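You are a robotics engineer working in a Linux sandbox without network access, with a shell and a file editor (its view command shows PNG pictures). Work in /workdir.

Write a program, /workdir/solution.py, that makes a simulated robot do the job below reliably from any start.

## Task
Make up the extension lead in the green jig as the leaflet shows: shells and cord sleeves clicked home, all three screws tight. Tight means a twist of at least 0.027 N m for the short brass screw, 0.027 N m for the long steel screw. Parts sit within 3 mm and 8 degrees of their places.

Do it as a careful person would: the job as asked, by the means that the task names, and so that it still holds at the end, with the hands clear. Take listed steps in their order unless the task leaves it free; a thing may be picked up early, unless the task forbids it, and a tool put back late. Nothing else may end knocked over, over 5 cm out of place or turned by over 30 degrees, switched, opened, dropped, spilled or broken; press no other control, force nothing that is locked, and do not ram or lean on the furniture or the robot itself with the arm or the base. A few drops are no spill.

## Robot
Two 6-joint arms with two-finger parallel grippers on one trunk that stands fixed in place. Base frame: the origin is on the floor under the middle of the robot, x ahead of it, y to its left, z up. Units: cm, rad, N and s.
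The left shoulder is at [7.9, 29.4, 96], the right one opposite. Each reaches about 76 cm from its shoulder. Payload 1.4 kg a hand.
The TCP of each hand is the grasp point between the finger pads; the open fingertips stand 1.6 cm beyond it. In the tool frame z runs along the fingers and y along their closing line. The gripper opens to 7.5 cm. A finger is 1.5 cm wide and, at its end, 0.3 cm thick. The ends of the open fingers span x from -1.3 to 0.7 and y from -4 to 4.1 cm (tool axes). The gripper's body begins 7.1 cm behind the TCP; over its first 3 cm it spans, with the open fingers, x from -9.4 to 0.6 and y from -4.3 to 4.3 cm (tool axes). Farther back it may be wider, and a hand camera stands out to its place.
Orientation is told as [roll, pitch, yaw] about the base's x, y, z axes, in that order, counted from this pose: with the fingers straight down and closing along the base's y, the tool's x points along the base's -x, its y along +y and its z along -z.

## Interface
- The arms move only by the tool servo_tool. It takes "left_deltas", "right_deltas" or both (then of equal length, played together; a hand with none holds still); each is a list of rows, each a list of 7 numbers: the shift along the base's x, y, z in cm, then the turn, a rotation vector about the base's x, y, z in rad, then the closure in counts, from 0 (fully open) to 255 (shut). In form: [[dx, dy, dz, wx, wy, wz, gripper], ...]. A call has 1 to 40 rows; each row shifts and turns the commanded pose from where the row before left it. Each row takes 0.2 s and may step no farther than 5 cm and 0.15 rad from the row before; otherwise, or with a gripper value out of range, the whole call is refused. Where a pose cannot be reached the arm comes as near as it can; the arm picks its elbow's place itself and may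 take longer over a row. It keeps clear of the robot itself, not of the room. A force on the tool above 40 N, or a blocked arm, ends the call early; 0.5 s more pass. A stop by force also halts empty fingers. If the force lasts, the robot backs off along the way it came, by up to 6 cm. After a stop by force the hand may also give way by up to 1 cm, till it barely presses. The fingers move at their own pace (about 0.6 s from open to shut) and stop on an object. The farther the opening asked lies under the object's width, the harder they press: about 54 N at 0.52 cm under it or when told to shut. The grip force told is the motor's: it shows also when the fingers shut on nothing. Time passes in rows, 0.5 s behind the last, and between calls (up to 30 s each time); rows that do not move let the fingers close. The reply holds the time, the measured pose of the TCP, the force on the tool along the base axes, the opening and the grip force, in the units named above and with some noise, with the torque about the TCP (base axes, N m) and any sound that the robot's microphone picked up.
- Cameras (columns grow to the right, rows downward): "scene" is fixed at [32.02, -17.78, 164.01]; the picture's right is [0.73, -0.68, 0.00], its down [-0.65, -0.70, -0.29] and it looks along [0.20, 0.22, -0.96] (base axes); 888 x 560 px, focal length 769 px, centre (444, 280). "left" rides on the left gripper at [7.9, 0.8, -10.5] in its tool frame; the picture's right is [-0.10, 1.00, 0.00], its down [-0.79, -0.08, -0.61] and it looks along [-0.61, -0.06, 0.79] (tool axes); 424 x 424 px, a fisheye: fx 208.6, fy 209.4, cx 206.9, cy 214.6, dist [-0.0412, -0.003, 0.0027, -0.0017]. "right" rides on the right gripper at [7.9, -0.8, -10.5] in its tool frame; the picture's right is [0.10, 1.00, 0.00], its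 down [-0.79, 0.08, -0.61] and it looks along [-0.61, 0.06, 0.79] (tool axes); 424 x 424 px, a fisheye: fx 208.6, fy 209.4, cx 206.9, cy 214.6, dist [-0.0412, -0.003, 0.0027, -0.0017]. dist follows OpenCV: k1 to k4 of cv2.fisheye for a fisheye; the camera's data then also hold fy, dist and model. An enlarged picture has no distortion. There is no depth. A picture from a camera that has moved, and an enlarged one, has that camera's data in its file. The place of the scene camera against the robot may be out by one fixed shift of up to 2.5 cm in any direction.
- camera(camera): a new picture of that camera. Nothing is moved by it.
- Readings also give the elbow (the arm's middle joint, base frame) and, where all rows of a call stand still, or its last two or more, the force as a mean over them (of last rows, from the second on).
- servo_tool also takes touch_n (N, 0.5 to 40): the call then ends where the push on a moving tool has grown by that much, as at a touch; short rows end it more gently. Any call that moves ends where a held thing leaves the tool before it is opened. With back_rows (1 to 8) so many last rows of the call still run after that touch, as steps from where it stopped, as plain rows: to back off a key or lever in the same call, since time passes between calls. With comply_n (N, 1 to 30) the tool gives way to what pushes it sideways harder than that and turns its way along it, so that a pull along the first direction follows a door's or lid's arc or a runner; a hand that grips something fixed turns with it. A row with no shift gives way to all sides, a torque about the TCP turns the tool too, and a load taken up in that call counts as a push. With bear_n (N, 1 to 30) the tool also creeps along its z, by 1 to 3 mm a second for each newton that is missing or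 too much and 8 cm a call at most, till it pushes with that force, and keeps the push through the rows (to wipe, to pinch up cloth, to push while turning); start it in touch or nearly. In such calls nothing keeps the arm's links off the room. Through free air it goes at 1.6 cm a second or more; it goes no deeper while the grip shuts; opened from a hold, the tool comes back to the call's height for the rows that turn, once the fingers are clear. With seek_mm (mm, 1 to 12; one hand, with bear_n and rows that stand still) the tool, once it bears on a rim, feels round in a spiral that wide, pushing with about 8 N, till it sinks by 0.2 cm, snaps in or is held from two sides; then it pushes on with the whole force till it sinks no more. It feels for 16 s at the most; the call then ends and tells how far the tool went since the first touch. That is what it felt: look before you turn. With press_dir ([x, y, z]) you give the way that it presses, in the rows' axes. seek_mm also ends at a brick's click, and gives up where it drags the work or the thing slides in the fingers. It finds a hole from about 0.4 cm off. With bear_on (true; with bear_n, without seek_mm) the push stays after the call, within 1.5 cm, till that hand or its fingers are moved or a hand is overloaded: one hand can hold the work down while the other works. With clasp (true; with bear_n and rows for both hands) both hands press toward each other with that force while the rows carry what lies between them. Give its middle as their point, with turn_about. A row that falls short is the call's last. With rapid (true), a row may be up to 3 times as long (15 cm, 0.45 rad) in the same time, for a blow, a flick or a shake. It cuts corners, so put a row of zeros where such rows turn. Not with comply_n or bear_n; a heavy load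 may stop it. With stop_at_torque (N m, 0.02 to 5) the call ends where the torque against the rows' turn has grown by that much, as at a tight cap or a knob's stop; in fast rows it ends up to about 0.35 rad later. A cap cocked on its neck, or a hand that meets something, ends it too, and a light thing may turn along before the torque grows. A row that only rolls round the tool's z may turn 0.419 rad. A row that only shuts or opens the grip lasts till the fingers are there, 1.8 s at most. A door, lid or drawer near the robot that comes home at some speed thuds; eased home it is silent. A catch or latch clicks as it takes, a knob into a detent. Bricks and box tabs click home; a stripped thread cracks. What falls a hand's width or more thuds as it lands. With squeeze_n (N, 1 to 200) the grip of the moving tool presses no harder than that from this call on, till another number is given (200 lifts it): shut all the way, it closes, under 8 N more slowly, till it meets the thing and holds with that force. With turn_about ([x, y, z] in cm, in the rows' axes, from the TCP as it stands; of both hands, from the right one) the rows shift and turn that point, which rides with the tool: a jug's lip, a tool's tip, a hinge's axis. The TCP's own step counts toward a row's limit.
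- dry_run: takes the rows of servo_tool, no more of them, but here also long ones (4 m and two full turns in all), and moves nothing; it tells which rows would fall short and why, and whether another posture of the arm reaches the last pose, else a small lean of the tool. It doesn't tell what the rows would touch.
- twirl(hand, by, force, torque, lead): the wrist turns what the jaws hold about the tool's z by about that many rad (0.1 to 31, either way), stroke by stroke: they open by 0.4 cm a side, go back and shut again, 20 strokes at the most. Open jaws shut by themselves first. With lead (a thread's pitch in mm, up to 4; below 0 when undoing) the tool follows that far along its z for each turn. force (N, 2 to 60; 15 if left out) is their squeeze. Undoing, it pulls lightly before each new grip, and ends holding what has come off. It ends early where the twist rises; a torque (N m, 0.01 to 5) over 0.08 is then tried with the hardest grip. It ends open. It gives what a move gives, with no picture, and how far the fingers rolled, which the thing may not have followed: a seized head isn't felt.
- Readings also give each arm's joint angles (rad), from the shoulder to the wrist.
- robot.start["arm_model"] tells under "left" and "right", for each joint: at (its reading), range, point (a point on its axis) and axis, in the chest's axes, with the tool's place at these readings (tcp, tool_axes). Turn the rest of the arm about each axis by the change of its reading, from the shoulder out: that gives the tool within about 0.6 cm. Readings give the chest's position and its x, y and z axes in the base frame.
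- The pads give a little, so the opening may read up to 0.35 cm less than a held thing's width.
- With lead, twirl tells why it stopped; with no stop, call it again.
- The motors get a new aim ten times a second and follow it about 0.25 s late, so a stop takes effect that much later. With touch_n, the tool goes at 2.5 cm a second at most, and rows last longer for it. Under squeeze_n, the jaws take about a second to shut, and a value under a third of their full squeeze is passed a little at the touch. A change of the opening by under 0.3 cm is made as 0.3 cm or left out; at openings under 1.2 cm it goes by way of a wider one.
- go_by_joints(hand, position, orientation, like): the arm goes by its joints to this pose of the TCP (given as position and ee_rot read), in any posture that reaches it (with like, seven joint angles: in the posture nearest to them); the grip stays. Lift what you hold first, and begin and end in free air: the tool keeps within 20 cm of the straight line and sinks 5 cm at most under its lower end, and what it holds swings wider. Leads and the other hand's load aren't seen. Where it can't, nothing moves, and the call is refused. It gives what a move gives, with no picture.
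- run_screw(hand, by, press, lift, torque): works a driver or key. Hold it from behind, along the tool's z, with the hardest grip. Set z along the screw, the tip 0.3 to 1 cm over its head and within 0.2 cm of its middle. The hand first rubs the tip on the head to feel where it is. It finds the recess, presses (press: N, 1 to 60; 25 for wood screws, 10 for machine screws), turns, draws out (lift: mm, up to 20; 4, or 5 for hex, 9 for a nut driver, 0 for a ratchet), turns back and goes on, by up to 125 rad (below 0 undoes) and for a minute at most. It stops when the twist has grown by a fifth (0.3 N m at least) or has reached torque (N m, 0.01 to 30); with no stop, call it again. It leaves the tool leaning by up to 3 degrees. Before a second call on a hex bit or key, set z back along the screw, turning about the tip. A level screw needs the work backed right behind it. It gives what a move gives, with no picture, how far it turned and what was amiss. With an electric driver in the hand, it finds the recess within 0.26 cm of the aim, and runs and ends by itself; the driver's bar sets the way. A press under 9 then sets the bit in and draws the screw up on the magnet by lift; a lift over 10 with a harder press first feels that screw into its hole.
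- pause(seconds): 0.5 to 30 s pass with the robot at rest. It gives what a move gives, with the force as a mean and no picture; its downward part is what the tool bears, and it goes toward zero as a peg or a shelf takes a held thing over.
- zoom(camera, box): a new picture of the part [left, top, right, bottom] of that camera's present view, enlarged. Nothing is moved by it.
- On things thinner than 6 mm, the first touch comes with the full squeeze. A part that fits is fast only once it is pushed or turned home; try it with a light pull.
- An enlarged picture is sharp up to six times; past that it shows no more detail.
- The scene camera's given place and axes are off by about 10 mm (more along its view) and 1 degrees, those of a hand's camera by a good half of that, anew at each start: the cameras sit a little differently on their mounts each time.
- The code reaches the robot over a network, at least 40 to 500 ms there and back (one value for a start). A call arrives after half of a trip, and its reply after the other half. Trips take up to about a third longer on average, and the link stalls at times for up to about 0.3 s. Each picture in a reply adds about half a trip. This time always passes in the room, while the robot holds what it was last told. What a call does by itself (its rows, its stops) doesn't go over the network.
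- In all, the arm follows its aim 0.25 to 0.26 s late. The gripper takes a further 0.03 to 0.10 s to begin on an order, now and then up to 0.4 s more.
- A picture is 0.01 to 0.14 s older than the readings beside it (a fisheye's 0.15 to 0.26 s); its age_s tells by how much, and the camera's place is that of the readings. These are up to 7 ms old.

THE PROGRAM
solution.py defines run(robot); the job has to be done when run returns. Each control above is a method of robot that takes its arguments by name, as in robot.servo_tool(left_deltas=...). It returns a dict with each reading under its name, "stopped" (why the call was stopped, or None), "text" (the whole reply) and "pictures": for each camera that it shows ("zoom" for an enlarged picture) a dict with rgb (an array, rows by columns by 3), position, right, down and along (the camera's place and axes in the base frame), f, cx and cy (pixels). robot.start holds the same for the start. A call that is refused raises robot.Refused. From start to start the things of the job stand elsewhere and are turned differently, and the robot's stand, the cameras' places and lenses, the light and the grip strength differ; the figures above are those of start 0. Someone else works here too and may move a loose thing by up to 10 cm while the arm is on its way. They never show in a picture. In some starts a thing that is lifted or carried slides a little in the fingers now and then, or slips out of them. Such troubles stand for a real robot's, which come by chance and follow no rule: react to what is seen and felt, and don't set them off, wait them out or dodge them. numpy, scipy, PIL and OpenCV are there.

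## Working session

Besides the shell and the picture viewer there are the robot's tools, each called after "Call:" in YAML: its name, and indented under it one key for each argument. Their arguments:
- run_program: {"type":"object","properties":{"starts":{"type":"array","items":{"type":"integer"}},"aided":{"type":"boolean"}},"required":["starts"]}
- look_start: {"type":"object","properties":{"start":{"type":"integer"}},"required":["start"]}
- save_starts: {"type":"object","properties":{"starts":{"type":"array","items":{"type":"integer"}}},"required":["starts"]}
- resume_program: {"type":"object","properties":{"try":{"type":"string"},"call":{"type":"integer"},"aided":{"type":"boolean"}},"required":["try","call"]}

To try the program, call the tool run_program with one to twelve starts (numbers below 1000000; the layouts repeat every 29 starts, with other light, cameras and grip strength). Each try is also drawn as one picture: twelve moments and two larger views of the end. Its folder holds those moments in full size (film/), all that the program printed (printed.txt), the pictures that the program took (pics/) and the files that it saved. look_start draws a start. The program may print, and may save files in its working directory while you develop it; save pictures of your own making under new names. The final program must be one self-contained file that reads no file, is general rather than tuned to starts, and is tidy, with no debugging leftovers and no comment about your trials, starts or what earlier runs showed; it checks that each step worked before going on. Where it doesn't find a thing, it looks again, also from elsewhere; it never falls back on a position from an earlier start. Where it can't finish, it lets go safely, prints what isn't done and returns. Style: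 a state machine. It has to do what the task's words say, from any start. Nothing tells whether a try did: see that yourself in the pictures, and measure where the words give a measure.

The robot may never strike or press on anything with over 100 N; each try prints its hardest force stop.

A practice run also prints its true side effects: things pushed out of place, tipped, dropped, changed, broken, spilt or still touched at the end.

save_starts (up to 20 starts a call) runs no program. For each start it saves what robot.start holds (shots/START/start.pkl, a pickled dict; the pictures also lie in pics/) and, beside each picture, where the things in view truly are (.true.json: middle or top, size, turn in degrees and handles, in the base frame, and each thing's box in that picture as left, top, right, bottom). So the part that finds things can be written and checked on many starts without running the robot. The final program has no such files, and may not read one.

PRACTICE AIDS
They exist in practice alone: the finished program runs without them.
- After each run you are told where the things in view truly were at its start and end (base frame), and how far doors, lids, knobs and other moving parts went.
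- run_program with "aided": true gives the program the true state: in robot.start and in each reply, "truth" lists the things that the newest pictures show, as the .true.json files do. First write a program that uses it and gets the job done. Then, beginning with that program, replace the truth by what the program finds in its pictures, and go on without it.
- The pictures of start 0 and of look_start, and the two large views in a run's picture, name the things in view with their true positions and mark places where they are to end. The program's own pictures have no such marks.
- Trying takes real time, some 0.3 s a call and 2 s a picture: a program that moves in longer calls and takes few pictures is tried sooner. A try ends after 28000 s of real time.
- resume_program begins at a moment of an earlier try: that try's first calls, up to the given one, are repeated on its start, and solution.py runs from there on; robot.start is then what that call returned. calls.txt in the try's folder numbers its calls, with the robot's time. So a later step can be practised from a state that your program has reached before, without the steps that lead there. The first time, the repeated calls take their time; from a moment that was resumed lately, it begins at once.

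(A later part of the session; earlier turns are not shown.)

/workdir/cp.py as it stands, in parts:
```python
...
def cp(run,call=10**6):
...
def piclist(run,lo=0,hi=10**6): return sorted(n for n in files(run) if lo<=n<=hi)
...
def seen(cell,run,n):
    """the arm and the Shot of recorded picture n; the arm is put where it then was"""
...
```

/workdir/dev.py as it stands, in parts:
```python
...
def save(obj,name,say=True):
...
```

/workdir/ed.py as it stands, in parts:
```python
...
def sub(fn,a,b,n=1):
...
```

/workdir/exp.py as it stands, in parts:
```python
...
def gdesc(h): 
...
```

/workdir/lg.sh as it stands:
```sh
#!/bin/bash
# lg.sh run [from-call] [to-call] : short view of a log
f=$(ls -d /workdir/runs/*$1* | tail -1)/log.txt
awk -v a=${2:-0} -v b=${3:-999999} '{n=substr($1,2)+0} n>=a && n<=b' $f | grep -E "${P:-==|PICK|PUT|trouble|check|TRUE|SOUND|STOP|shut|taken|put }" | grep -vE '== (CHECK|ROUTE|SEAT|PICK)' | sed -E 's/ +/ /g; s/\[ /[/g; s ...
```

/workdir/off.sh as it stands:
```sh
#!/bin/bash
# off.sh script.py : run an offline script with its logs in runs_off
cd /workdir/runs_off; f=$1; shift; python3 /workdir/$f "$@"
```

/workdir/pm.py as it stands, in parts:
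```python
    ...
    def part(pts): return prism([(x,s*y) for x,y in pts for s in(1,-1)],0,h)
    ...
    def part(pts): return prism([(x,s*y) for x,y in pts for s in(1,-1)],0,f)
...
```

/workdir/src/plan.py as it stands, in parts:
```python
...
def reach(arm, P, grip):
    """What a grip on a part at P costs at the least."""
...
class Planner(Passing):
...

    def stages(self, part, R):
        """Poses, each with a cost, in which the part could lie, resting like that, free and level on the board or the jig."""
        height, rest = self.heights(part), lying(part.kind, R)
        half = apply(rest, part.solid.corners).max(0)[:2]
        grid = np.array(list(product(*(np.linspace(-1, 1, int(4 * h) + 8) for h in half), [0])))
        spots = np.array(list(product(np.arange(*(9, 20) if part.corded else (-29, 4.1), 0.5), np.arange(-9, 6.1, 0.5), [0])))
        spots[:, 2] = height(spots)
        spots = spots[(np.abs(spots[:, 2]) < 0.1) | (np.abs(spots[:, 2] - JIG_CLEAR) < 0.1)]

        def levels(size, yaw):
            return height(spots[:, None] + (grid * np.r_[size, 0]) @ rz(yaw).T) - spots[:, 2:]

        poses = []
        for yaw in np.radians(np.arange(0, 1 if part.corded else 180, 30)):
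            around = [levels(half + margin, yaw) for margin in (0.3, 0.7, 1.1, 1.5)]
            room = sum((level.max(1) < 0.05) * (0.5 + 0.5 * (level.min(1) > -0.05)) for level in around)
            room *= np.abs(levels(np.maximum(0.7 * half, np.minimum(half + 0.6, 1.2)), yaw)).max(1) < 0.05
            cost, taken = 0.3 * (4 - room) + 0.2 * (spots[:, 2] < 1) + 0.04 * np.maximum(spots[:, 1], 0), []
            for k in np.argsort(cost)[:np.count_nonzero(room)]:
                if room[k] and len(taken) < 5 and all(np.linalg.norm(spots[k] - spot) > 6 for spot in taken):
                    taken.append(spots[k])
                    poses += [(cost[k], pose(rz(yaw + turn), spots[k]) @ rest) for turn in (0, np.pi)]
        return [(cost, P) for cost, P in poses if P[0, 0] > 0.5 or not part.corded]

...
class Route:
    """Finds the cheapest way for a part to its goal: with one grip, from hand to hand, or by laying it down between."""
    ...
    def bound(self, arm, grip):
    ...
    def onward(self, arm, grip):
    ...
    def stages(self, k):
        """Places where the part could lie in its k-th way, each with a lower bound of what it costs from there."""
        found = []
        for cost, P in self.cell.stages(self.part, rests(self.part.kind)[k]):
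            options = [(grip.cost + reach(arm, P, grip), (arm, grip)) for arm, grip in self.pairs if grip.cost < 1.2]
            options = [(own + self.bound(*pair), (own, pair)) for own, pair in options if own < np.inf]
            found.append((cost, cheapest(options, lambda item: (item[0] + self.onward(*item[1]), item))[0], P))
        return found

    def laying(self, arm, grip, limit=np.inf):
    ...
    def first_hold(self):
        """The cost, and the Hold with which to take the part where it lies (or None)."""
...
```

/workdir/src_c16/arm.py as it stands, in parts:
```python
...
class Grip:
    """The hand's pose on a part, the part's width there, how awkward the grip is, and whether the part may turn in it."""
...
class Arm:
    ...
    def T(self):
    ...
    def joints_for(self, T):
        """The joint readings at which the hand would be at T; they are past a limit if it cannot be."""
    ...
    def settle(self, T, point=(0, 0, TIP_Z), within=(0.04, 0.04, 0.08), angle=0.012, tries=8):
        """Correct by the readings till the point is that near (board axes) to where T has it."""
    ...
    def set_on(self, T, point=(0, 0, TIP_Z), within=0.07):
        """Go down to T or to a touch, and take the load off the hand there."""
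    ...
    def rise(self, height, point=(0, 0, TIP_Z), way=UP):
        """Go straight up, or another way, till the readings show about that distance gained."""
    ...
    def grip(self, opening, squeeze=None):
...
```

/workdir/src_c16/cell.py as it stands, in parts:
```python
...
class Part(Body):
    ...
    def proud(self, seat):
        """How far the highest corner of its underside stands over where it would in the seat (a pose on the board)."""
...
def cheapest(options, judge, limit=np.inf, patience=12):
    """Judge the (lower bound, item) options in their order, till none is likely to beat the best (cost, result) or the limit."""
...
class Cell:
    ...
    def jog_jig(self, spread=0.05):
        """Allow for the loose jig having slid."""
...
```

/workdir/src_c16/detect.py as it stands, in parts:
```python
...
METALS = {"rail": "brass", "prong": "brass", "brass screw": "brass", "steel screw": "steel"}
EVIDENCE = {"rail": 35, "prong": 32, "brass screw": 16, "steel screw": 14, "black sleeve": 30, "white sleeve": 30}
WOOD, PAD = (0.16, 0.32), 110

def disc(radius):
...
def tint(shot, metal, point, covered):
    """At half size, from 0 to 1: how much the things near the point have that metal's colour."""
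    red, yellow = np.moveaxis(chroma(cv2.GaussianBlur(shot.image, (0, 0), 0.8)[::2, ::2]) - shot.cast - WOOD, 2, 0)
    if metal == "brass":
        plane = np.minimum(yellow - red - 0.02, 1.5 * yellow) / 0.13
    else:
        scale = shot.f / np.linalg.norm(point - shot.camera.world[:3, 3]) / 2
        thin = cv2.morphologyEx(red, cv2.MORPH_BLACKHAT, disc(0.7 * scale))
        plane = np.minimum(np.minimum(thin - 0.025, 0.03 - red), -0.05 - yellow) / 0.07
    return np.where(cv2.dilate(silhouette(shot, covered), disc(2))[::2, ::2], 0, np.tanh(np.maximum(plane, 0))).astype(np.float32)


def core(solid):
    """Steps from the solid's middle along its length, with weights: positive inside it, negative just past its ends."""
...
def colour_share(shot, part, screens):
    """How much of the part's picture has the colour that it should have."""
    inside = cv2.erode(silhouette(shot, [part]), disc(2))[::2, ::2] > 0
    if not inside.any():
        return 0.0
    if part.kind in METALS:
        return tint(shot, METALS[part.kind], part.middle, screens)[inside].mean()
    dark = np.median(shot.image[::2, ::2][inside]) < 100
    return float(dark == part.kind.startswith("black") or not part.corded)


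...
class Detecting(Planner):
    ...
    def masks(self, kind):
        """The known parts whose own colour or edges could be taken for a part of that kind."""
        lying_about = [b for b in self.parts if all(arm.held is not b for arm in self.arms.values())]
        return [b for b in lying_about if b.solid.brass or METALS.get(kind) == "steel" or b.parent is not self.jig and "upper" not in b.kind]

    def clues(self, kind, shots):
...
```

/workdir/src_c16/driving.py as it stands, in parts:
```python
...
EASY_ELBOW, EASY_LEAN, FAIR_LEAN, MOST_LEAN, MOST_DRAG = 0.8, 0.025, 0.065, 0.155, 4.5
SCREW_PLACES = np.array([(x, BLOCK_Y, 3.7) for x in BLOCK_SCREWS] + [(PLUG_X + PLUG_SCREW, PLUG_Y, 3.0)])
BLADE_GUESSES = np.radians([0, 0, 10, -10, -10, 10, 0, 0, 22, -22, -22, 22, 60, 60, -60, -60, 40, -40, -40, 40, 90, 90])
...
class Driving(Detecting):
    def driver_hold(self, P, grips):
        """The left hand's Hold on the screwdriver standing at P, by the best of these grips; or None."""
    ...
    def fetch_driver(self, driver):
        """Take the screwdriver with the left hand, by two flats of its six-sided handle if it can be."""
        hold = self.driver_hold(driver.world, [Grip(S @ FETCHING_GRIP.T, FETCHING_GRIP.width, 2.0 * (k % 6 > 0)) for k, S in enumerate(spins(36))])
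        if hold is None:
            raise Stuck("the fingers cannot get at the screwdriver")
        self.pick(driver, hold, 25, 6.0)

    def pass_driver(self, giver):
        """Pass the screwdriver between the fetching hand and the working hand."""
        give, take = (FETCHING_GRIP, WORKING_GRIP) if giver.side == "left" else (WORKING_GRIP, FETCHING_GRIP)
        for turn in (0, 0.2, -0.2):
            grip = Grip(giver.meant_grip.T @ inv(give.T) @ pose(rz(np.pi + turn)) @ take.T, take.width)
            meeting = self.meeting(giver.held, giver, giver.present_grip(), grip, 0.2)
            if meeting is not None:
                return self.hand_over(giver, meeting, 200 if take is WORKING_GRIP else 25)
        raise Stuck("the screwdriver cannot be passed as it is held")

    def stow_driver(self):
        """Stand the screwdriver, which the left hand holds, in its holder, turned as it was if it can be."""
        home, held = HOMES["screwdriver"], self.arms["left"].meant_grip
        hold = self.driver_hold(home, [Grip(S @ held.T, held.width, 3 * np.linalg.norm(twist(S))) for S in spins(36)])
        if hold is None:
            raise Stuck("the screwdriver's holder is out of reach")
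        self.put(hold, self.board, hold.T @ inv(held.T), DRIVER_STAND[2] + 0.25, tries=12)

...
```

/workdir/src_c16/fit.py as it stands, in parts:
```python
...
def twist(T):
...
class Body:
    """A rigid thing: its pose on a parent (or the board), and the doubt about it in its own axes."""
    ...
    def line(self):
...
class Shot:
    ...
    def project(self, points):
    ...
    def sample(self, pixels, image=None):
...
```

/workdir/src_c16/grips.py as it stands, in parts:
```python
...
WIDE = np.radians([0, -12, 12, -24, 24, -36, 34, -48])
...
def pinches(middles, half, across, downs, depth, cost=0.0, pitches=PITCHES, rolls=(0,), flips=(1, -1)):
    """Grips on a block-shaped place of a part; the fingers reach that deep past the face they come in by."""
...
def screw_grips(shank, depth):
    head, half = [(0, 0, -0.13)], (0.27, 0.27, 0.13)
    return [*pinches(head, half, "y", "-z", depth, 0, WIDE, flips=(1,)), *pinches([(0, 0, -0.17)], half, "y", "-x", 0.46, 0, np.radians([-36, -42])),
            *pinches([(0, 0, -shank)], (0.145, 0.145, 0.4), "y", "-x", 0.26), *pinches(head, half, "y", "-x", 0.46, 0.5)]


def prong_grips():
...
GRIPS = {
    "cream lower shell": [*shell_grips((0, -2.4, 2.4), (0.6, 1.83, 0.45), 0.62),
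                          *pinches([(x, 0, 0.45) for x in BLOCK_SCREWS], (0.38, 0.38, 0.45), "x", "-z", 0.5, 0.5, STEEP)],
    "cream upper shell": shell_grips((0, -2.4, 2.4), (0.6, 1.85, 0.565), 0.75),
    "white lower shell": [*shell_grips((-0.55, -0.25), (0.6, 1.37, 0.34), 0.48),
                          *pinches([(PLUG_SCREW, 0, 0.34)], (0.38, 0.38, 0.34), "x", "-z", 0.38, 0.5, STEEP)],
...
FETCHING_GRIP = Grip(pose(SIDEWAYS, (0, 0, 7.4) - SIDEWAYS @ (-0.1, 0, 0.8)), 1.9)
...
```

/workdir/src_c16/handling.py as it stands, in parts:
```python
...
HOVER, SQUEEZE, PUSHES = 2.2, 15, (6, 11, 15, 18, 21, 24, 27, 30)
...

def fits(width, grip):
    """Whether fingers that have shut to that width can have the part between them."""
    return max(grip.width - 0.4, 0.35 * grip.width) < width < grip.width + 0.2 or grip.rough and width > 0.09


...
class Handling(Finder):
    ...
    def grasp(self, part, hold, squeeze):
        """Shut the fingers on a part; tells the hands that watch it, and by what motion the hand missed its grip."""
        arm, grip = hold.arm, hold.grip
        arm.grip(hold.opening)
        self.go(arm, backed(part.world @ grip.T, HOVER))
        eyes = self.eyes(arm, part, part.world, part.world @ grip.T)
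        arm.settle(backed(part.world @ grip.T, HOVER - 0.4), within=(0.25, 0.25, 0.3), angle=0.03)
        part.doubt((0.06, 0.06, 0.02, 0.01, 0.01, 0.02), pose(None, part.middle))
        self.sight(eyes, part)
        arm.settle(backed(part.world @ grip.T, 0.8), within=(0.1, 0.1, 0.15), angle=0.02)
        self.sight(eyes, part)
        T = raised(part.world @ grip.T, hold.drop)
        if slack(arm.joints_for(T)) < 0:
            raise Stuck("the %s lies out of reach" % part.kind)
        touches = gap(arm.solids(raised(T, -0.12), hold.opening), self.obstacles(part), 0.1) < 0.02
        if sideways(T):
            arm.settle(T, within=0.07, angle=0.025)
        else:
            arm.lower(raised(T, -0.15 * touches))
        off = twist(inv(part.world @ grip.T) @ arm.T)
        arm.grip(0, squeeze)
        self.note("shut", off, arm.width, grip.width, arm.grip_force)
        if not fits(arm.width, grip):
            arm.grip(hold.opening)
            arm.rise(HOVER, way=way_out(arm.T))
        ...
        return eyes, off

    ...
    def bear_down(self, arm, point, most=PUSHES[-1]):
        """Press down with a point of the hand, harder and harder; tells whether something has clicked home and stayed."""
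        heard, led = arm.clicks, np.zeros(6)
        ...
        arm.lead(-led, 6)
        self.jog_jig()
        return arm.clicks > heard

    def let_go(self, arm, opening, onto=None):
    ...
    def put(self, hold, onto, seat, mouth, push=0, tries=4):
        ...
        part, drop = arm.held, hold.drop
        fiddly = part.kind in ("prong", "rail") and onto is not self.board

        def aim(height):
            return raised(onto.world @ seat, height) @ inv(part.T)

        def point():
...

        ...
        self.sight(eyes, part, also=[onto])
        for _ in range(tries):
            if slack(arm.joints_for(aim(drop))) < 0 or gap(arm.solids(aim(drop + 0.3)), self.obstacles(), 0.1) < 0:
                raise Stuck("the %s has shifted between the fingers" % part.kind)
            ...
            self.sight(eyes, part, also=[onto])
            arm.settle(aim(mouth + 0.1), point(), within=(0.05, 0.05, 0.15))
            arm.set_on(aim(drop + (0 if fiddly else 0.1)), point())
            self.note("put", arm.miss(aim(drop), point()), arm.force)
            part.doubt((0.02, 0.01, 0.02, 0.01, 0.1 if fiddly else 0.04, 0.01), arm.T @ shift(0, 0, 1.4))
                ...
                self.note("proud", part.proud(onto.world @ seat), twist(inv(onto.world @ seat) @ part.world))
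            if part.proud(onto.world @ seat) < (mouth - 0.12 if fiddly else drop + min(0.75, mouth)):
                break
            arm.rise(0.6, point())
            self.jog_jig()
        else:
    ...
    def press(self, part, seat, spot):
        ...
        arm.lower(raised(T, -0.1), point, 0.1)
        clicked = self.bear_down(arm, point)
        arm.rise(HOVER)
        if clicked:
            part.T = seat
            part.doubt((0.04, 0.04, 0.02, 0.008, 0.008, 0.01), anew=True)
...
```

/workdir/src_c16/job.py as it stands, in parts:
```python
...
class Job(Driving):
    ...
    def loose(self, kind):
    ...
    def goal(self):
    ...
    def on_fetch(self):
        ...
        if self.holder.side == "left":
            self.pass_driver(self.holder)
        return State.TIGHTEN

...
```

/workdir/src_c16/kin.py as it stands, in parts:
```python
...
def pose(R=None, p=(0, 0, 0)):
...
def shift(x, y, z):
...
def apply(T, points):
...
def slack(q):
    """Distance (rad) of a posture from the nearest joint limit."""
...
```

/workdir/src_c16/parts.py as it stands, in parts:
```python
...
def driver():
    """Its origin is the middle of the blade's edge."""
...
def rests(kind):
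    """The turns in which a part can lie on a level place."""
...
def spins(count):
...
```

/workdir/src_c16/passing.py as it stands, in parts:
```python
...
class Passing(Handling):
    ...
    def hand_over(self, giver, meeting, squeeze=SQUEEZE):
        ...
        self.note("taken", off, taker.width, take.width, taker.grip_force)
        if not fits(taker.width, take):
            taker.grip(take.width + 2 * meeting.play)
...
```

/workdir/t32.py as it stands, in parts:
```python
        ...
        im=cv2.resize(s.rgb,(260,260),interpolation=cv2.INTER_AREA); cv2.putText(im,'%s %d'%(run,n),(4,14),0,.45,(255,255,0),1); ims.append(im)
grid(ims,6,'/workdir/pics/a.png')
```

```bash
cd /workdir && cat > e2.py <<'X'
from ed import sub
sub('plan.py','''    def stages(self, part, R):
        """Poses, each with a cost, in which the part could lie, resting like that, free and level on the board or the jig."""''',
'''    def stages(self, part, R, count=5):
        """Poses, each with a cost, in which the part could lie, resting like that, free and level on the board or (but for screws) the jig."""''')
sub('plan.py','''(np.abs(spots[:, 2] - JIG_CLEAR) < 0.1)]''','''(np.abs(spots[:, 2] - JIG_CLEAR) < 0.1 * ("screw" not in part.kind))]''')
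sub('plan.py','''if room[k] and len(taken) < 5 and all(np.linalg.norm(spots[k] - spot) > 6 for spot in taken):''',
'''if room[k] and len(taken) < count and all(np.linalg.norm(spots[k] - spot) > 14 / np.sqrt(count) for spot in taken):''')
sub('plan.py','''        found = []
        for cost, P in self.cell.stages(self.part, rests(self.part.kind)[k]):
            options = [(grip.cost + reach(arm, P, grip), (arm, grip)) for arm, grip in self.pairs if grip.cost < 1.2]
            options = [(own + self.bound(*pair), (own, pair)) for own, pair in options if own < np.inf]
            found.append((cost, cheapest(options, lambda item: (item[0] + self.onward(*item[1]), item))[0], P))
        return found
''','''        for count, dearest in ((5, 1.2), (16, np.inf))[:1 + (k == 0)]:
            found = []
            for cost, P in self.cell.stages(self.part, rests(self.part.kind)[k], count):
                options = [(grip.cost + reach(arm, P, grip), (arm, grip)) for arm, grip in self.pairs if grip.cost < dearest]
                options = [(own + self.bound(*pair), (own, pair)) for own, pair in options if own < np.inf]
                found.append((cost, cheapest(options, lambda item: (item[0] + self.onward(*item[1]), item))[0], P))
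            if any(ahead < np.inf for _, ahead, _ in found):
                break
        return found
''')
# screws
sub('grips.py','''    head, half = [(0, 0, -0.13)], (0.27, 0.27, 0.13)
    return [*pinches(head, half, "y", "-z", depth, 0, WIDE, flips=(1,)), *pinches([(0, 0, -0.17)], half, "y", "-x", 0.46, 0, np.radians([-36, -42])),
            *pinches([(0, 0, -shank)], (0.145, 0.145, 0.4), "y", "-x", 0.26), *pinches(head, half, "y", "-x", 0.46, 0.5)]
''','''    head, half = [(0, 0, -0.13)], (0.27, 0.27, 0.13)
    by_shank = [grip for grip in pinches([(0, 0, -shank)], (0.145, 0.145, 0.4), "y", "-x", 0.26) if -0.5 < grip.T[2, 2] < 0.3]
    return [*pinches(head, half, "y", "-z", depth, 0, WIDE, flips=(1,)), *pinches([(0, 0, -0.17)], half, "y", "-x", 0.46, 0, np.radians([-36, -42])),
            *by_shank, *pinches(head, half, "y", "-x", 0.46, 0.5)]
''')
sub('handling.py','''def fits(width, grip):
    """Whether fingers that have shut to that width can have the part between them."""
    return max(grip.width - 0.4, 0.35 * grip.width) < width < grip.width + 0.2 or grip.rough and width > 0.09
''','''def fits(width, part, grip):
    """Whether fingers that have shut to that width can have the part between them."""
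    widest = grip.width + (0.03 if part.kind.endswith("screw") else 0.2)
    return max(grip.width - 0.4, 0.35 * grip.width) < width < widest or grip.rough and width > 0.09
''')
sub('handling.py','if not fits(arm.width, grip):','if not fits(arm.width, part, grip):')
sub('passing.py','if not fits(taker.width, take):','if not fits(taker.width, part, take):')
sub('handling.py','''        for _ in range(tries):
            if slack(arm.joints_for(aim(drop))) < 0''','''        for attempt in range(tries):
            if slack(arm.joints_for(aim(drop))) < 0''')
sub('handling.py','''            arm.settle(aim(mouth + 0.1), point(), within=(0.05, 0.05, 0.15))
            arm.set_on(aim(drop + (0 if fiddly else 0.1)), point())
''','''            aside = shift(*rz(2.4 * attempt)[0] * 0.07 * (attempt > 1))
            arm.settle(aside @ aim(mouth + 0.1), point(), within=(0.05, 0.05, 0.15))
            arm.set_on(aside @ aim(drop + (0 if fiddly else 0.1)), point())
''')
sub('handling.py','''            if part.proud(onto.world @ seat) < (mouth - 0.12 if fiddly else drop + min(0.75, mouth)):
                break
            arm.rise(0.6, point())
''','''            if part.proud(onto.world @ seat) < (mouth - 0.12 if fiddly else drop + (0.4 if threading else min(0.75, mouth))):
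                break
            arm.rise(0.6, point())
''')
sub('handling.py','''        fiddly = part.kind in ("prong", "rail") and onto is not self.board
''','''        fiddly = part.kind in ("prong", "rail") and onto is not self.board
        threading = part.kind.endswith("screw") and onto is not self.board
''')
sub('handling.py','''        clicked = self.bear_down(arm, point)
        arm.rise(HOVER)
        if clicked:
''','''        heard = arm.clicks
        self.bear_down(arm, point)
        arm.rise(HOVER)
        if arm.clicks > heard:
''')
sub('handling.py','''        """Press down with a point of the hand, harder and harder; tells whether something has clicked home and stayed."""''','''        """Press down with a point of the hand, harder and harder, till something clicks home."""''')
sub('handling.py','''        self.jog_jig()
        return arm.clicks > heard
''','''        self.jog_jig()
''')
# driver
sub('driving.py','''        hold = self.driver_hold(driver.world, [Grip(S @ FETCHING_GRIP.T, FETCHING_GRIP.width, 2.0 * (k % 6 > 0)) for k, S in enumerate(spins(36))])''',
'''        hold = self.driver_hold(driver.world, [Grip(S @ FETCHING_GRIP.T, FETCHING_GRIP.width, 2.0 * (k > 8)) for k, S in enumerate(spins(144))])''')
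sub('driving.py','''        """Take the screwdriver with the left hand, by two flats of its six-sided handle if it can be."""''','''        """Take the screwdriver with the left hand, by the collar of its handle."""''')
sub('driving.py','''    def pass_driver(self, giver):''','''    def pass_driver(self, giver, turns=(0, 0.2, -0.2)):''')
sub('driving.py','''        for turn in (0, 0.2, -0.2):''','''        for turn in turns:''')
sub('driving.py','''3 * np.linalg.norm(twist(S))) for S in spins(36)])''','''3 * np.linalg.norm(twist(S @ pose(rz(SETTLING))))) for S in spins(144)])''')
sub('driving.py','''SCREW_PLACES =''','''SETTLING = 0.3  # the six-sided handle turns about this far between the fingers as it takes up the twist
SCREW_PLACES =''')
sub('job.py','''            self.pass_driver(self.holder)
        self.stow_driver()''','''            self.pass_driver(self.holder, (0.2, 0, -0.2))
        self.stow_driver()''')
X
python3 e2.py; grep -n "clicks" src/*.py | cut -c1-170; cat > t30.py <<'X'
from cp import *
print([ (g.T[:3,3].round(2).tolist(),g.T[2,2].round(2)) for g in GRIPS['steel screw'] if g.width<0.3])
for run,call in (('087_75',436),('087_75',485),('087_20',529),('087_20',583)):
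    cell=cp(run,call); cell.note=lambda *a:None
    g=cell.goal(); part=cell.loose('prong')[0]; t=time.time()
    R=Route(cell,part,g); c,h=R.first_hold(); print(run,tw(part.world).round(1),c,h and gdesc(h),time.time()-t)
for run,call in (('087_26',2847),('087_26',1832),('087_21',3499),('087_21',1527),('087_27',1700),('087_73',1400)):
    cell=cp(run,call); cell.note=lambda *a:None; P=HOMES['screwdriver']
    h=cell.driver_hold(P,[Grip(S @ FETCHING_GRIP.T, FETCHING_GRIP.width, 2.0 * (k > 8)) for k, S in enumerate(spins(144))])
    held=Grip(pose(rz(0.2))@h.grip.T,1.9)
    h2=cell.driver_hold(P, [Grip(S @ held.T, held.width, 3 * np.linalg.norm(twist(S @ pose(rz(SETTLING))))) for S in spins(144)])
    print(run,tw(h.grip.T@inv(FETCHING_GRIP.T)).round(1),round(h.cost,2),h.arm.joints_for(h.T).round(2),'stow',tw(h2.T@inv(held.T)).round(1),h2.arm.joints_for(h2.T).round(2))
X
./off.sh t30.py
```

```text
src/arm.py:75:        self.meant_grip, self.shut_width, self.clicks = None, 0.0, 0
src/arm.py:210:            self.clicks += heard.count("snap") + heard.count("click") - heard.count("pop")
src/cell.py:99:    def clicks(self):
src/cell.py:100:        return sum(arm.clicks for arm in self.arms.values())
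src/handling.py:164:        """Press down with a point of the hand, harder and harder, till something clicks home."""
src/handling.py:165:        heard, led = arm.clicks, np.zeros(6)
src/handling.py:167:            step, snapped = arm.give(-force * UP, point) - led, arm.clicks > heard
src/handling.py:282:        heard = arm.clicks
src/handling.py:285:        if arm.clicks > heard:
src/job.py:14:# is let go within the drops above the seat, and is pressed at the spots till it clicks.
src/job.py:139:        self.part, self.troubles, self.heard, self.berth = self.holder and self.holder.held, 0, self.clicks, BERTH
src/job.py:222:            if self.clicks > self.heard or self.press(self.part, self.seat, spot):
[([1.48, 0.0, -1.51], np.float64(0.0)), ([1.56, 0.0, -1.47], np.float64(-0.21)), ([1.54, 0.0, -1.53], np.float64(0.21)), ([1.57, 0.0, -1.27], np.float64(-0.41)), ([1.48, 0.0, -1.39], np.float64(0.0)), ([1.56, 0.0, -1.43], np.float64(0.21)), ([1.54, 0.0, -1.37], np.float64(-0.21)), ([1.53, 0.0, -1.22], np.float64(-0.41))]
087_75 [ -13.1  -11.7   -0.8   -8.5 -121.   123.3] inf None 5.2860331535339355
087_75 [ -14.8   -7.5    0.3   -3.7  127.2 -127.3] 8.05908057949572 right tilt=[-36.   0.] x=[0.8 0. ] open=1.50 cost=0.28 gT=[-1.21 -1.49  0.15] w=0.40 drop=0.00 12.115860939025879
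087_20 [ -12.5   -3.2    0.3  -12.4   -4.5 -142.3] 4.824257571627521 left tilt=[-14.  -0.] x=[-0.8 -0.6] open=1.50 cost=0.11 gT=[-0.14  0.    1.69] w=0.40 drop=0.00 6.084232807159424
087_20 [ -24.6   -0.4    0.3  -15.5    0.6 -179.2] 4.410757676607867 left tilt=[-10.  -0.] x=[1. 0.] open=1.50 cost=0.13 gT=[-0.3   0.    1.61] w=0.40 drop=0.00 7.460223913192749
087_26 [-0.  -0.   0.  -0.  -0.   7.5] 0.25 [-0.03  1.32  1.03  0.42 -1.16  1.97] stow [-28.8   6.3   0.   -0.    0.  -12.5] [-0.03  1.34  0.96  0.5  -1.17  1.92]
087_26 [-0.  -0.   0.  -0.  -0.   7.5] 0.24 [-0.03  1.32  1.04  0.41 -1.16  1.96] stow [-28.8   6.3   0.   -0.    0.  -12.5] [-0.03  1.35  0.97  0.49 -1.17  1.92]
087_21 [-0.  -0.   0.  -0.  -0.  17.5] 0.09 [ 0.17  1.22  1.23  0.33 -1.18  1.93] stow [-28.8   6.3   0.   -0.    0.  -15. ] [ 0.17  1.31  1.04  0.6  -1.2   1.76]
087_21 [-0.  -0.   0.  -0.  -0.  17.5] 0.08 [ 0.17  1.22  1.25  0.31 -1.18  1.93] stow [-28.8   6.3   0.   -0.    0.  -15. ] [ 0.17  1.3   1.06  0.58 -1.2   1.76]
087_27 [-0.  -0.   0.  -0.  -0.  17.5] 0.07 [ 0.19  1.21  1.27  0.29 -1.23  1.88] stow [-28.8   6.3   0.   -0.    0.  -15. ] [ 0.19  1.29  1.09  0.56 -1.25  1.7 ]
087_73 [-0. -0.  0. -0. -0.  5.] 0.01 [-0.02  1.03  1.68  0.15 -1.2   1.85] stow [-28.8   6.3   0.    0.   -0.  -17.5] [-0.01  1.13  1.43  0.58 -1.21  1.55]
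```

```bash
cd /workdir && P="press|SOUND|check|==" ./lg.sh 087_start25 1150 1211 | cut -c1-100; P="check|SOUND" ./lg.sh 087_start25 300 1100 | cut -c1-100; echo; P="STOP|trouble|SOUND|PICK|PUT|found|detour|== " ./lg.sh 087_start28 775 860; awk '$1>=805 && $1<=811' runs/087_start28/trace.txt | cut -c1-260
```

```text
[1155] check white upper shell [-0.012 0.029 0.183 0.003 0.028 -0.004] 0.238
[1155] == PRESS white upper shell real 3388 cpu 531
[1174] press 6 [-0.619 -1.206 10.605] [2.422 3.213 2.899]
[1175] press 11 [-0.384 -1.202 15.785] [2.352 3.217 2.735]
[1176] press 15 [0.355 -0.018 18.901] [2.357 3.172 2.657]
[1177] press 18 [-0.327 -0.008 21.613] [2.353 3.031 2.552]
[1178] press 21 [0.552 0.269 24.495] [2.308 2.915 2.415]
[1179] press 24 [-0.63 -0.742 27.314] [2.259 2.905 2.336]
[1180] press 27 [0.026 -0.362 29.388] [2.187 2.684 1.841]
[1181] press 30 [0.802 -0.011 0.698] [2.669 3.028 3.217]
[1185] pressed (0.15, 0, 0.66) [-0.06 0.005 0.164 0.007 0.041 0.005]
[1205] press 6 [-1.102 -2.227 9.981] [1.881 3.272 2.903]
[1206] press 11 [-1.588 -2.165 14.554] [1.98 3.089 2.769]
[1207] SOUND heard: snap
[1207] press 15 [-0.706 -2.005 18.604] [2.013 3.046 2.654]
[1208] press 18 [-0.494 -0.793 22.472] [1.961 3.077 2.606]
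[1210] SOUND heard: pop
[1211] == NEXT steel screw real 3448 cpu 534
[1211] == FREE steel screw real 3450 cpu 535
[331] check white lower shell [0.021 0.047 0.161 0.003 -0.008 0.002] 0.178
[360] SOUND heard: snap
[414] check prong [-0.026 0.004 -0.01 -0.039 -0.03 0.003] 0.035
[571] check prong [-0.093 -0.031 -0.145 -0.006 0.095 -0.024] -0.208
[613] check rail [-0.027 -0.051 -0.016 0.053 -0.007 0.002] 0.018
[656] check rail [-0.05 -0.014 0.062 0.059 0. -0.001] 0.071
[712] check black sleeve [-0.027 -0.34 -0.127 0.036 0.008 0.135] -0.111
[765] SOUND heard: snap
[771] check black sleeve [-0.041 -0.022 -0.012 0.005 -0.018 0.009] 0.022
[807] check white sleeve [-0.067 -0.028 0.252 -0.061 0.068 0.019] 0.278
[824] SOUND heard: snap
[874] check cream upper shell [0.048 0.007 0.177 0.027 -0.007 -0. ] 0.257
[895] SOUND heard: snap

[782] SOUND heard: snap
[786] == NEXT cream upper shell real 2569 cpu 409
[786] PICK left tilt=[-34. 0.] x=[0.5 -0.7] open=4.80 cost=0.00 gT=[-2.9 0. 2.01] w=3.70 drop=0.00 [-42.34 -2.8 -0.91 0.17 -0.02 124.3 ]
[807] PUT left tilt=[-34. -2.] x=[-0.8 -0. ] open=4.80 cost=0.22 gT=[-2.9 0. 2.01] w=3.70 drop=0.00 [0. 0. 0.9 0. 0. 0. ]
[809] STOPPED stopped in row 6 (left hand): the held thing left the tool; the commanded pose is now the measured one
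[809] trouble the left arm was stopped on its way
[809] == RECOVER cream upper shell real 2607 cpu 414
[811] trouble the cream upper shell has slipped out
[811] == RECOVER cream upper shell real 2612 cpu 415
[828] found cream upper shell 8.743 1.0 [-15.169 -9.998 -1.344 0.029 0.451 -3.106]
[840] found cream upper shell 32.45 1.0 [-12.783 -10.066 -0.587 -0.003 3.13 -0.229]
[840] == FREE cream upper shell real 2710 cpu 434
805 l n10 cmd   0.00   0.00   3.50 | got  -0.05  -0.48   2.96 | lag   0.13   0.16   0.21 | F   0.4  -0.4  -0.2 | qlag  -0.28  -0.54   0.85  -1.49   0.22  -0.15 | at -41.37  -4.92   2.60 w3.66  
808 r n22 cmd  38.03 -10.93   8.66 | got  37.76 -10.60   9.12 | lag   0.11  -0.40  -0.08 | F  -0.4   1.7   0.5 | qlag  -0.29  -0.57   0.72   0.14   0.08  -0.21 | at  18.08 -13.45  21.34 w7.50  
809 l n36 cmd  -0.29   0.41   9.72 | got  -0.15   0.52   9.90 | lag   0.00   0.00   0.00 | F   0.2  -1.8  -1.2 | qlag   0.00   0.00   0.00   0.00   0.00   0.00 | at -41.53  -4.30  12.51 w2.52  stopped in row 6 (left hand): the held thing left the tool; the com
810 r n2  cmd   0.00   0.00   0.00 | got  -0.04  -0.01  -0.01 | lag   0.16  -0.39  -0.07 | F   0.2  -0.1   0.1 | qlag  -0.31  -0.56   0.68   0.16  -0.04  -0.20 | at  18.04 -13.46  21.33 w7.50  
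811 l EXC the cream upper shell has slipped out [-0.34  0.68  1.58  0.58 -0.74  0.3 ]
```

```bash
cd /workdir && cat > t35.py <<'X'
from cp import *
run='087_23'; cell=cp(run,130); out=[]
for n in piclist(run,0,60):
    try: arm,shot=seen(cell,run,n)
    except Exception as e: continue
    x,y=np.meshgrid(np.arange(-8,8,0.025),np.arange(7,-7,-0.025)); pts=apply(cell.jig.world,np.c_[x.ravel(),y.ravel(),np.full(x.size,1.4)])
    px=shot.project(pts).astype(np.float32); ok=((px>0)&(px<423)).all(1).mean()
    if ok>0.9: out.append(cv2.remap(shot.rgb,px[:,0].reshape(x.shape),px[:,1].reshape(x.shape),cv2.INTER_LINEAR))
    if len(out)==2: break
for im in out:
    for k in range(-7,8):
        cv2.putText(im,str(k),(int((k+8)*40)-4,12),0,.4,(255,255,0),1); cv2.line(im,((k+8)*40,14),((k+8)*40,560),(255,255,0),1) if k%2==0 else 0
        cv2.putText(im,str(k),(2,int((7-k)*40)+4),0,.4,(255,255,0),1); cv2.line(im,(14,(7-k)*40),(640,(7-k)*40),(255,255,0),1) if k%2==0 else 0
Image.fromarray(np.hstack(out)).save('/workdir/pics/a.png')
X
./off.sh t35.py; sed -n 60,135p src/cell.py
```

```text
            if (low < B.high).all() and (high > B.low).all():
                least = B.nearest(apply(T, A.outline), least)
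                least = A.nearest(apply(inv(T), B.outline[((B.outline > low) & (B.outline < high)).all(1)]), least)
                if least < 0:
                    return least
    return least


def jig_guess(shot):
    """The pose that the jig has if it is the largest green patch, level and facing the robot; or None."""
    red, yellow = np.moveaxis(chroma(shot.image) - shot.cast, 2, 0)
    mask = ((red < -0.16) & (np.abs(yellow) < 0.17) & (shot.image[..., 1] < 190)).astype(np.uint8)
    mask = cv2.morphologyEx(mask, cv2.MORPH_OPEN, np.ones((5, 5), np.uint8))
    outlines = cv2.findContours(mask, cv2.RETR_EXTERNAL, cv2.CHAIN_APPROX_NONE)[0]
    if not outlines:
        return None
    rays, eye = shot.rays(max(outlines, key=cv2.contourArea)[:, 0]), shot.camera.world[:3, 3]
    if len(rays) < 50 or rays[:, 2].max() > -0.05:
        return None
    middle, (a, b), angle = cv2.minAreaRect((100 * rays[:, :2] / -rays[:, 2:]).astype(np.float32))
    drop = 100 * (15.0 + 12.4) / (a + b)
    yaw = wrap(np.radians(angle + (90 if a < b else 0)) + np.pi / 2, np.pi) - np.pi / 2
    return pose(rz(yaw), np.r_[eye[:2] + np.array(middle) * drop / 100, eye[2] - drop - JIG_TOP])


class Cell:
    """The arms and all known bodies; every pose is told in the board's frame."""

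    def __init__(self, robot):
        self.robot = robot
        self.arms = {side: Arm(robot, side) for side in SIDES}
        self.board, self.jig = Part("board", np.eye(4)), Part("jig", np.eye(4))
        self.room, self.jig_slab = Body(np.eye(4), ROOM), Body(np.eye(4), JIG_SLAB, self.jig)
        self.parts, self.last_seen, self.false_leads, self.berth, self.dragged = [], {}, [], BERTH, np.zeros(3)

    def other(self, arm):
        return self.arms["left" if arm.side == "right" else "right"]

    @property
    def clicks(self):
        return sum(arm.clicks for arm in self.arms.values())

    @property
    def things(self):
        return [self.board, self.jig] + self.parts

    @property
    def screens(self):
        return self.things + [body for arm in self.arms.values() for body in [arm.hand] + arm.fingers]

    def obstacles(self, *but):
        """All that stands or lies about, but these."""
        carried = [arm.held for arm in self.arms.values()]
        return [b for b in self.things + [self.room, self.jig_slab] if b not in but and b not in carried]

    def note(self, *what):
        """A hook for following the program's work."""

    # ---- looking

    def calibrate_camera(self, arm):
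        """Find the camera's true place on the hand from its view of the fingers at three openings."""
        views = []
        for opening in (4.0, 1.2, OPEN):
            arm.grip(opening)
            shot = arm.picture(apply(arm.T, (0, 0, 0.3)), 3.0 + opening / 4)
            fingers = [Body(f.T, f.solid, arm.hand) for f in arm.fingers]
            views.append((shot, fingers, fingers))
        arm.camera.T = arm.told_mount
        arm.camera.doubt((0.4, 0.4, 0.8, 0.009, 0.009, 0.009), anew=True)
        fit = Fit(views, [arm.camera]).search(8).keep()
        self.note("camera", arm, fit)
        arm.cast = np.median(chroma(np.vstack([shot.image[silhouette(shot, fingers) > 0] for shot, fingers, _ in views])), axis=0)
        return fit.share() > 0.48

    def find_board(self, arm):
```

View /workdir/pics/a.png

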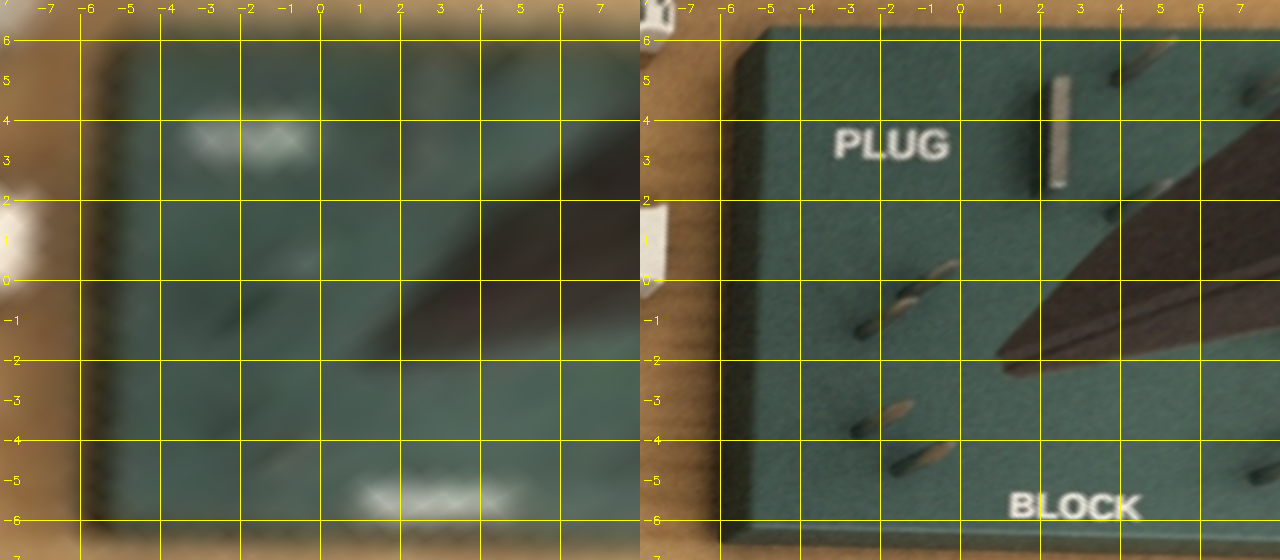

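```bash
cd /workdir && grep -n "JIG_SLAB =" -B1 -A3 src/*.py | cut -c1-220; cat > e3.py <<'X'
from ed import sub
sub('detect.py','''        thin = cv2.morphologyEx(red, cv2.MORPH_BLACKHAT, disc(0.7 * scale))
''','''        round_about = cv2.morphologyEx(red, cv2.MORPH_OPEN, disc(0.7 * scale))
        thin = np.maximum(cv2.morphologyEx(red, cv2.MORPH_BLACKHAT, disc(0.7 * scale)), (red - round_about - 0.07) * (round_about < GREEN))
''')
sub('detect.py','WOOD, PAD = (0.16, 0.32), 110','WOOD, GREEN, PAD = (0.16, 0.32), -0.33, 110')
sub('detect.py','''        return tint(shot, METALS[part.kind], part.middle, screens)[inside].mean()
''','''        plane, (steps, weights) = tint(shot, METALS[part.kind], part.middle, screens), core(part.solid)
        beyond = shot.sample(shot.project(apply(part.world, part.solid.middle + steps[weights < 0]))[None] / 2, plane).mean()
        return plane[inside].mean() - beyond * (METALS[part.kind] == "steel")
''')
sub('detect.py','''    """How much of the part's picture has the colour that it should have."""''','''    """How much of the part's picture has the colour that it should have; grey that runs on past the ends, as a cord's does, counts against steel."""''')
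sub('detect.py','''        return [b for b in lying_about if b.solid.brass or METALS.get(kind) == "steel" or b.parent is not self.jig and "upper" not in b.kind]
''','''        if METALS.get(kind) == "steel":
            return lying_about + [Body(np.eye(4), JIG_MARKS, self.jig)]
        return [b for b in lying_about if b.solid.brass or b.parent is not self.jig and "upper" not in b.kind]
''')
X
python3 e3.py; python3 - <<'X'
import re
s=open('/workdir/src/parts.py').read() if 'JIG_SLAB =' in open('/workdir/src/parts.py').read() else None
print(s is not None)
X
```

```text
src/cell.py-11-ROOM.outline = ROOM.outline[np.abs(ROOM.outline[:, 1] - 12.5) < 0.01]
src/cell.py:12:JIG_SLAB = Solid([], plain=[box(-7.5, 7.5, -6.2, 6.2, 0, JIG_CLEAR)])
src/cell.py-13-BERTH = 3.5
src/cell.py-14-
src/cell.py-15-
False
```

```bash
cd /workdir; ls; wc -l src/*.py; sed -n 1,40p src/cell.py; cat e3.py
```

```text
__pycache__
a2.py
a3.py
an.py
big.py
build.py
cal1.py
cal2.py
cal3.py
cams1.pkl
cams2.pkl
cams3.pkl
colours.pkl
cp.py
crop.py
dbg.py
dev.py
e1.py
e2.py
e3.py
ed.py
exp.py
final.py
finger.pkl
finger2.pkl
fit5.pkl
full.sh
hm.py
last.sh
lg.sh
mock.py
mont.py
objs.pkl
off.sh
olddbg.py
oldfit.py
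pfit.py
pics
plot.py
pm.py
reg1.py
reg2.py
reg3.py
reg4.py
reg5.py
rep.py
replay.py
rs.sh
runs
runs_off
scr.sh
sh2.py
shots
show.py
solution.py
src
src_c11
src_c16
start0
study.py
sum.sh
t1.py
t10.py
t11.py
t12.py
t13.py
t14.py
t15.py
t16.py
t17.py
t18.py
t19.py
t2.py
t20.py
t21.py
t22.py
t23.py
t24.py
t25.py
t3.py
t30.py
t31.py
t32.py
t33.py
t34.py
t35.py
t4.py
t5.py
t6.py
t7.py
t8.py
t9.py
tru.py
v1.py
v2.py
v3.py
v4.py
v5.py
v6.py
xs.py
   314 src/arm.py
   386 src/cell.py
   282 src/detect.py
   211 src/driving.py
   443 src/fit.py
   109 src/grips.py
    39 src/hand.py
   291 src/handling.py
   313 src/job.py
   136 src/kin.py
   173 src/parts.py
   131 src/passing.py
   281 src/plan.py
    69 src/search.py
  3178 total
from grips import *

# ---------------------------------------------------------------- the work place as the robot knows it

HOMES = {
    "cream lower shell": shift(-20.5, 7.2, 0.6), "white lower shell": shift(-11.5, 7.0, 0.6),
    "white upper shell": shift(-11.5, 0.8, 0.6), "black sleeve": shift(14.8, -2.6, 1.05),
    "white sleeve": shift(14.8, 3.2, 1.05), "screwdriver": shift(*DRIVER_STAND[:2], 0.0),
}
ROOM = Solid([], plain=[box(-70, 60, -30, 12.5, -8, TABLE_Z), box(-70, 60, 12.5, 40, -8, 11)])
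ROOM.outline = ROOM.outline[np.abs(ROOM.outline[:, 1] - 12.5) < 0.01]
JIG_SLAB = Solid([], plain=[box(-7.5, 7.5, -6.2, 6.2, 0, JIG_CLEAR)])
BERTH = 3.5


class Part(Body):
    def __init__(self, kind, T):
        super().__init__(T, SOLIDS[kind])
        self.kind, self.turns = kind, 0.0

    @property
    def corded(self):
        return self.kind.endswith("sleeve")

    def face_up(self):
        """Turn a screw about its own axis, which changes nothing, till its x points upward."""
        if self.kind.endswith("screw"):
            back = pose(rz(-np.arctan2(self.world[2, 1], self.world[2, 0])))
            self.T, self.cov = self.T @ inv(back), adjoint(back) @ self.cov @ adjoint(back).T

    def proud(self, seat):
        """How far the highest corner of its underside stands over where it would in the seat (a pose on the board)."""
        underside = self.solid.corners[self.solid.corners[:, 2] < self.solid.low[2] + 0.05]
        return (apply(inv(seat) @ self.world, underside) - underside)[:, 2].max()


def cheapest(options, judge, limit=np.inf, patience=12):
    """Judge the (lower bound, item) options in their order, till none is likely to beat the best (cost, result) or the limit."""
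    best, idle = (np.inf, None), 0
    for bound, item in sorted(options, key=lambda option: option[0]):
from ed import sub
sub('detect.py','''        thin = cv2.morphologyEx(red, cv2.MORPH_BLACKHAT, disc(0.7 * scale))
''','''        round_about = cv2.morphologyEx(red, cv2.MORPH_OPEN, disc(0.7 * scale))
        thin = np.maximum(cv2.morphologyEx(red, cv2.MORPH_BLACKHAT, disc(0.7 * scale)), (red - round_about - 0.07) * (round_about < GREEN))
''')
sub('detect.py','WOOD, PAD = (0.16, 0.32), 110','WOOD, GREEN, PAD = (0.16, 0.32), -0.33, 110')
sub('detect.py','''        return tint(shot, METALS[part.kind], part.middle, screens)[inside].mean()
''','''        plane, (steps, weights) = tint(shot, METALS[part.kind], part.middle, screens), core(part.solid)
        beyond = shot.sample(shot.project(apply(part.world, part.solid.middle + steps[weights < 0]))[None] / 2, plane).mean()
        return plane[inside].mean() - beyond * (METALS[part.kind] == "steel")
''')
sub('detect.py','''    """How much of the part's picture has the colour that it should have."""''','''    """How much of the part's picture has the colour that it should have; grey that runs on past the ends, as a cord's does, counts against steel."""''')
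sub('detect.py','''        return [b for b in lying_about if b.solid.brass or METALS.get(kind) == "steel" or b.parent is not self.jig and "upper" not in b.kind]
''','''        if METALS.get(kind) == "steel":
            return lying_about + [Body(np.eye(4), JIG_MARKS, self.jig)]
        return [b for b in lying_about if b.solid.brass or b.parent is not self.jig and "upper" not in b.kind]
''')
```

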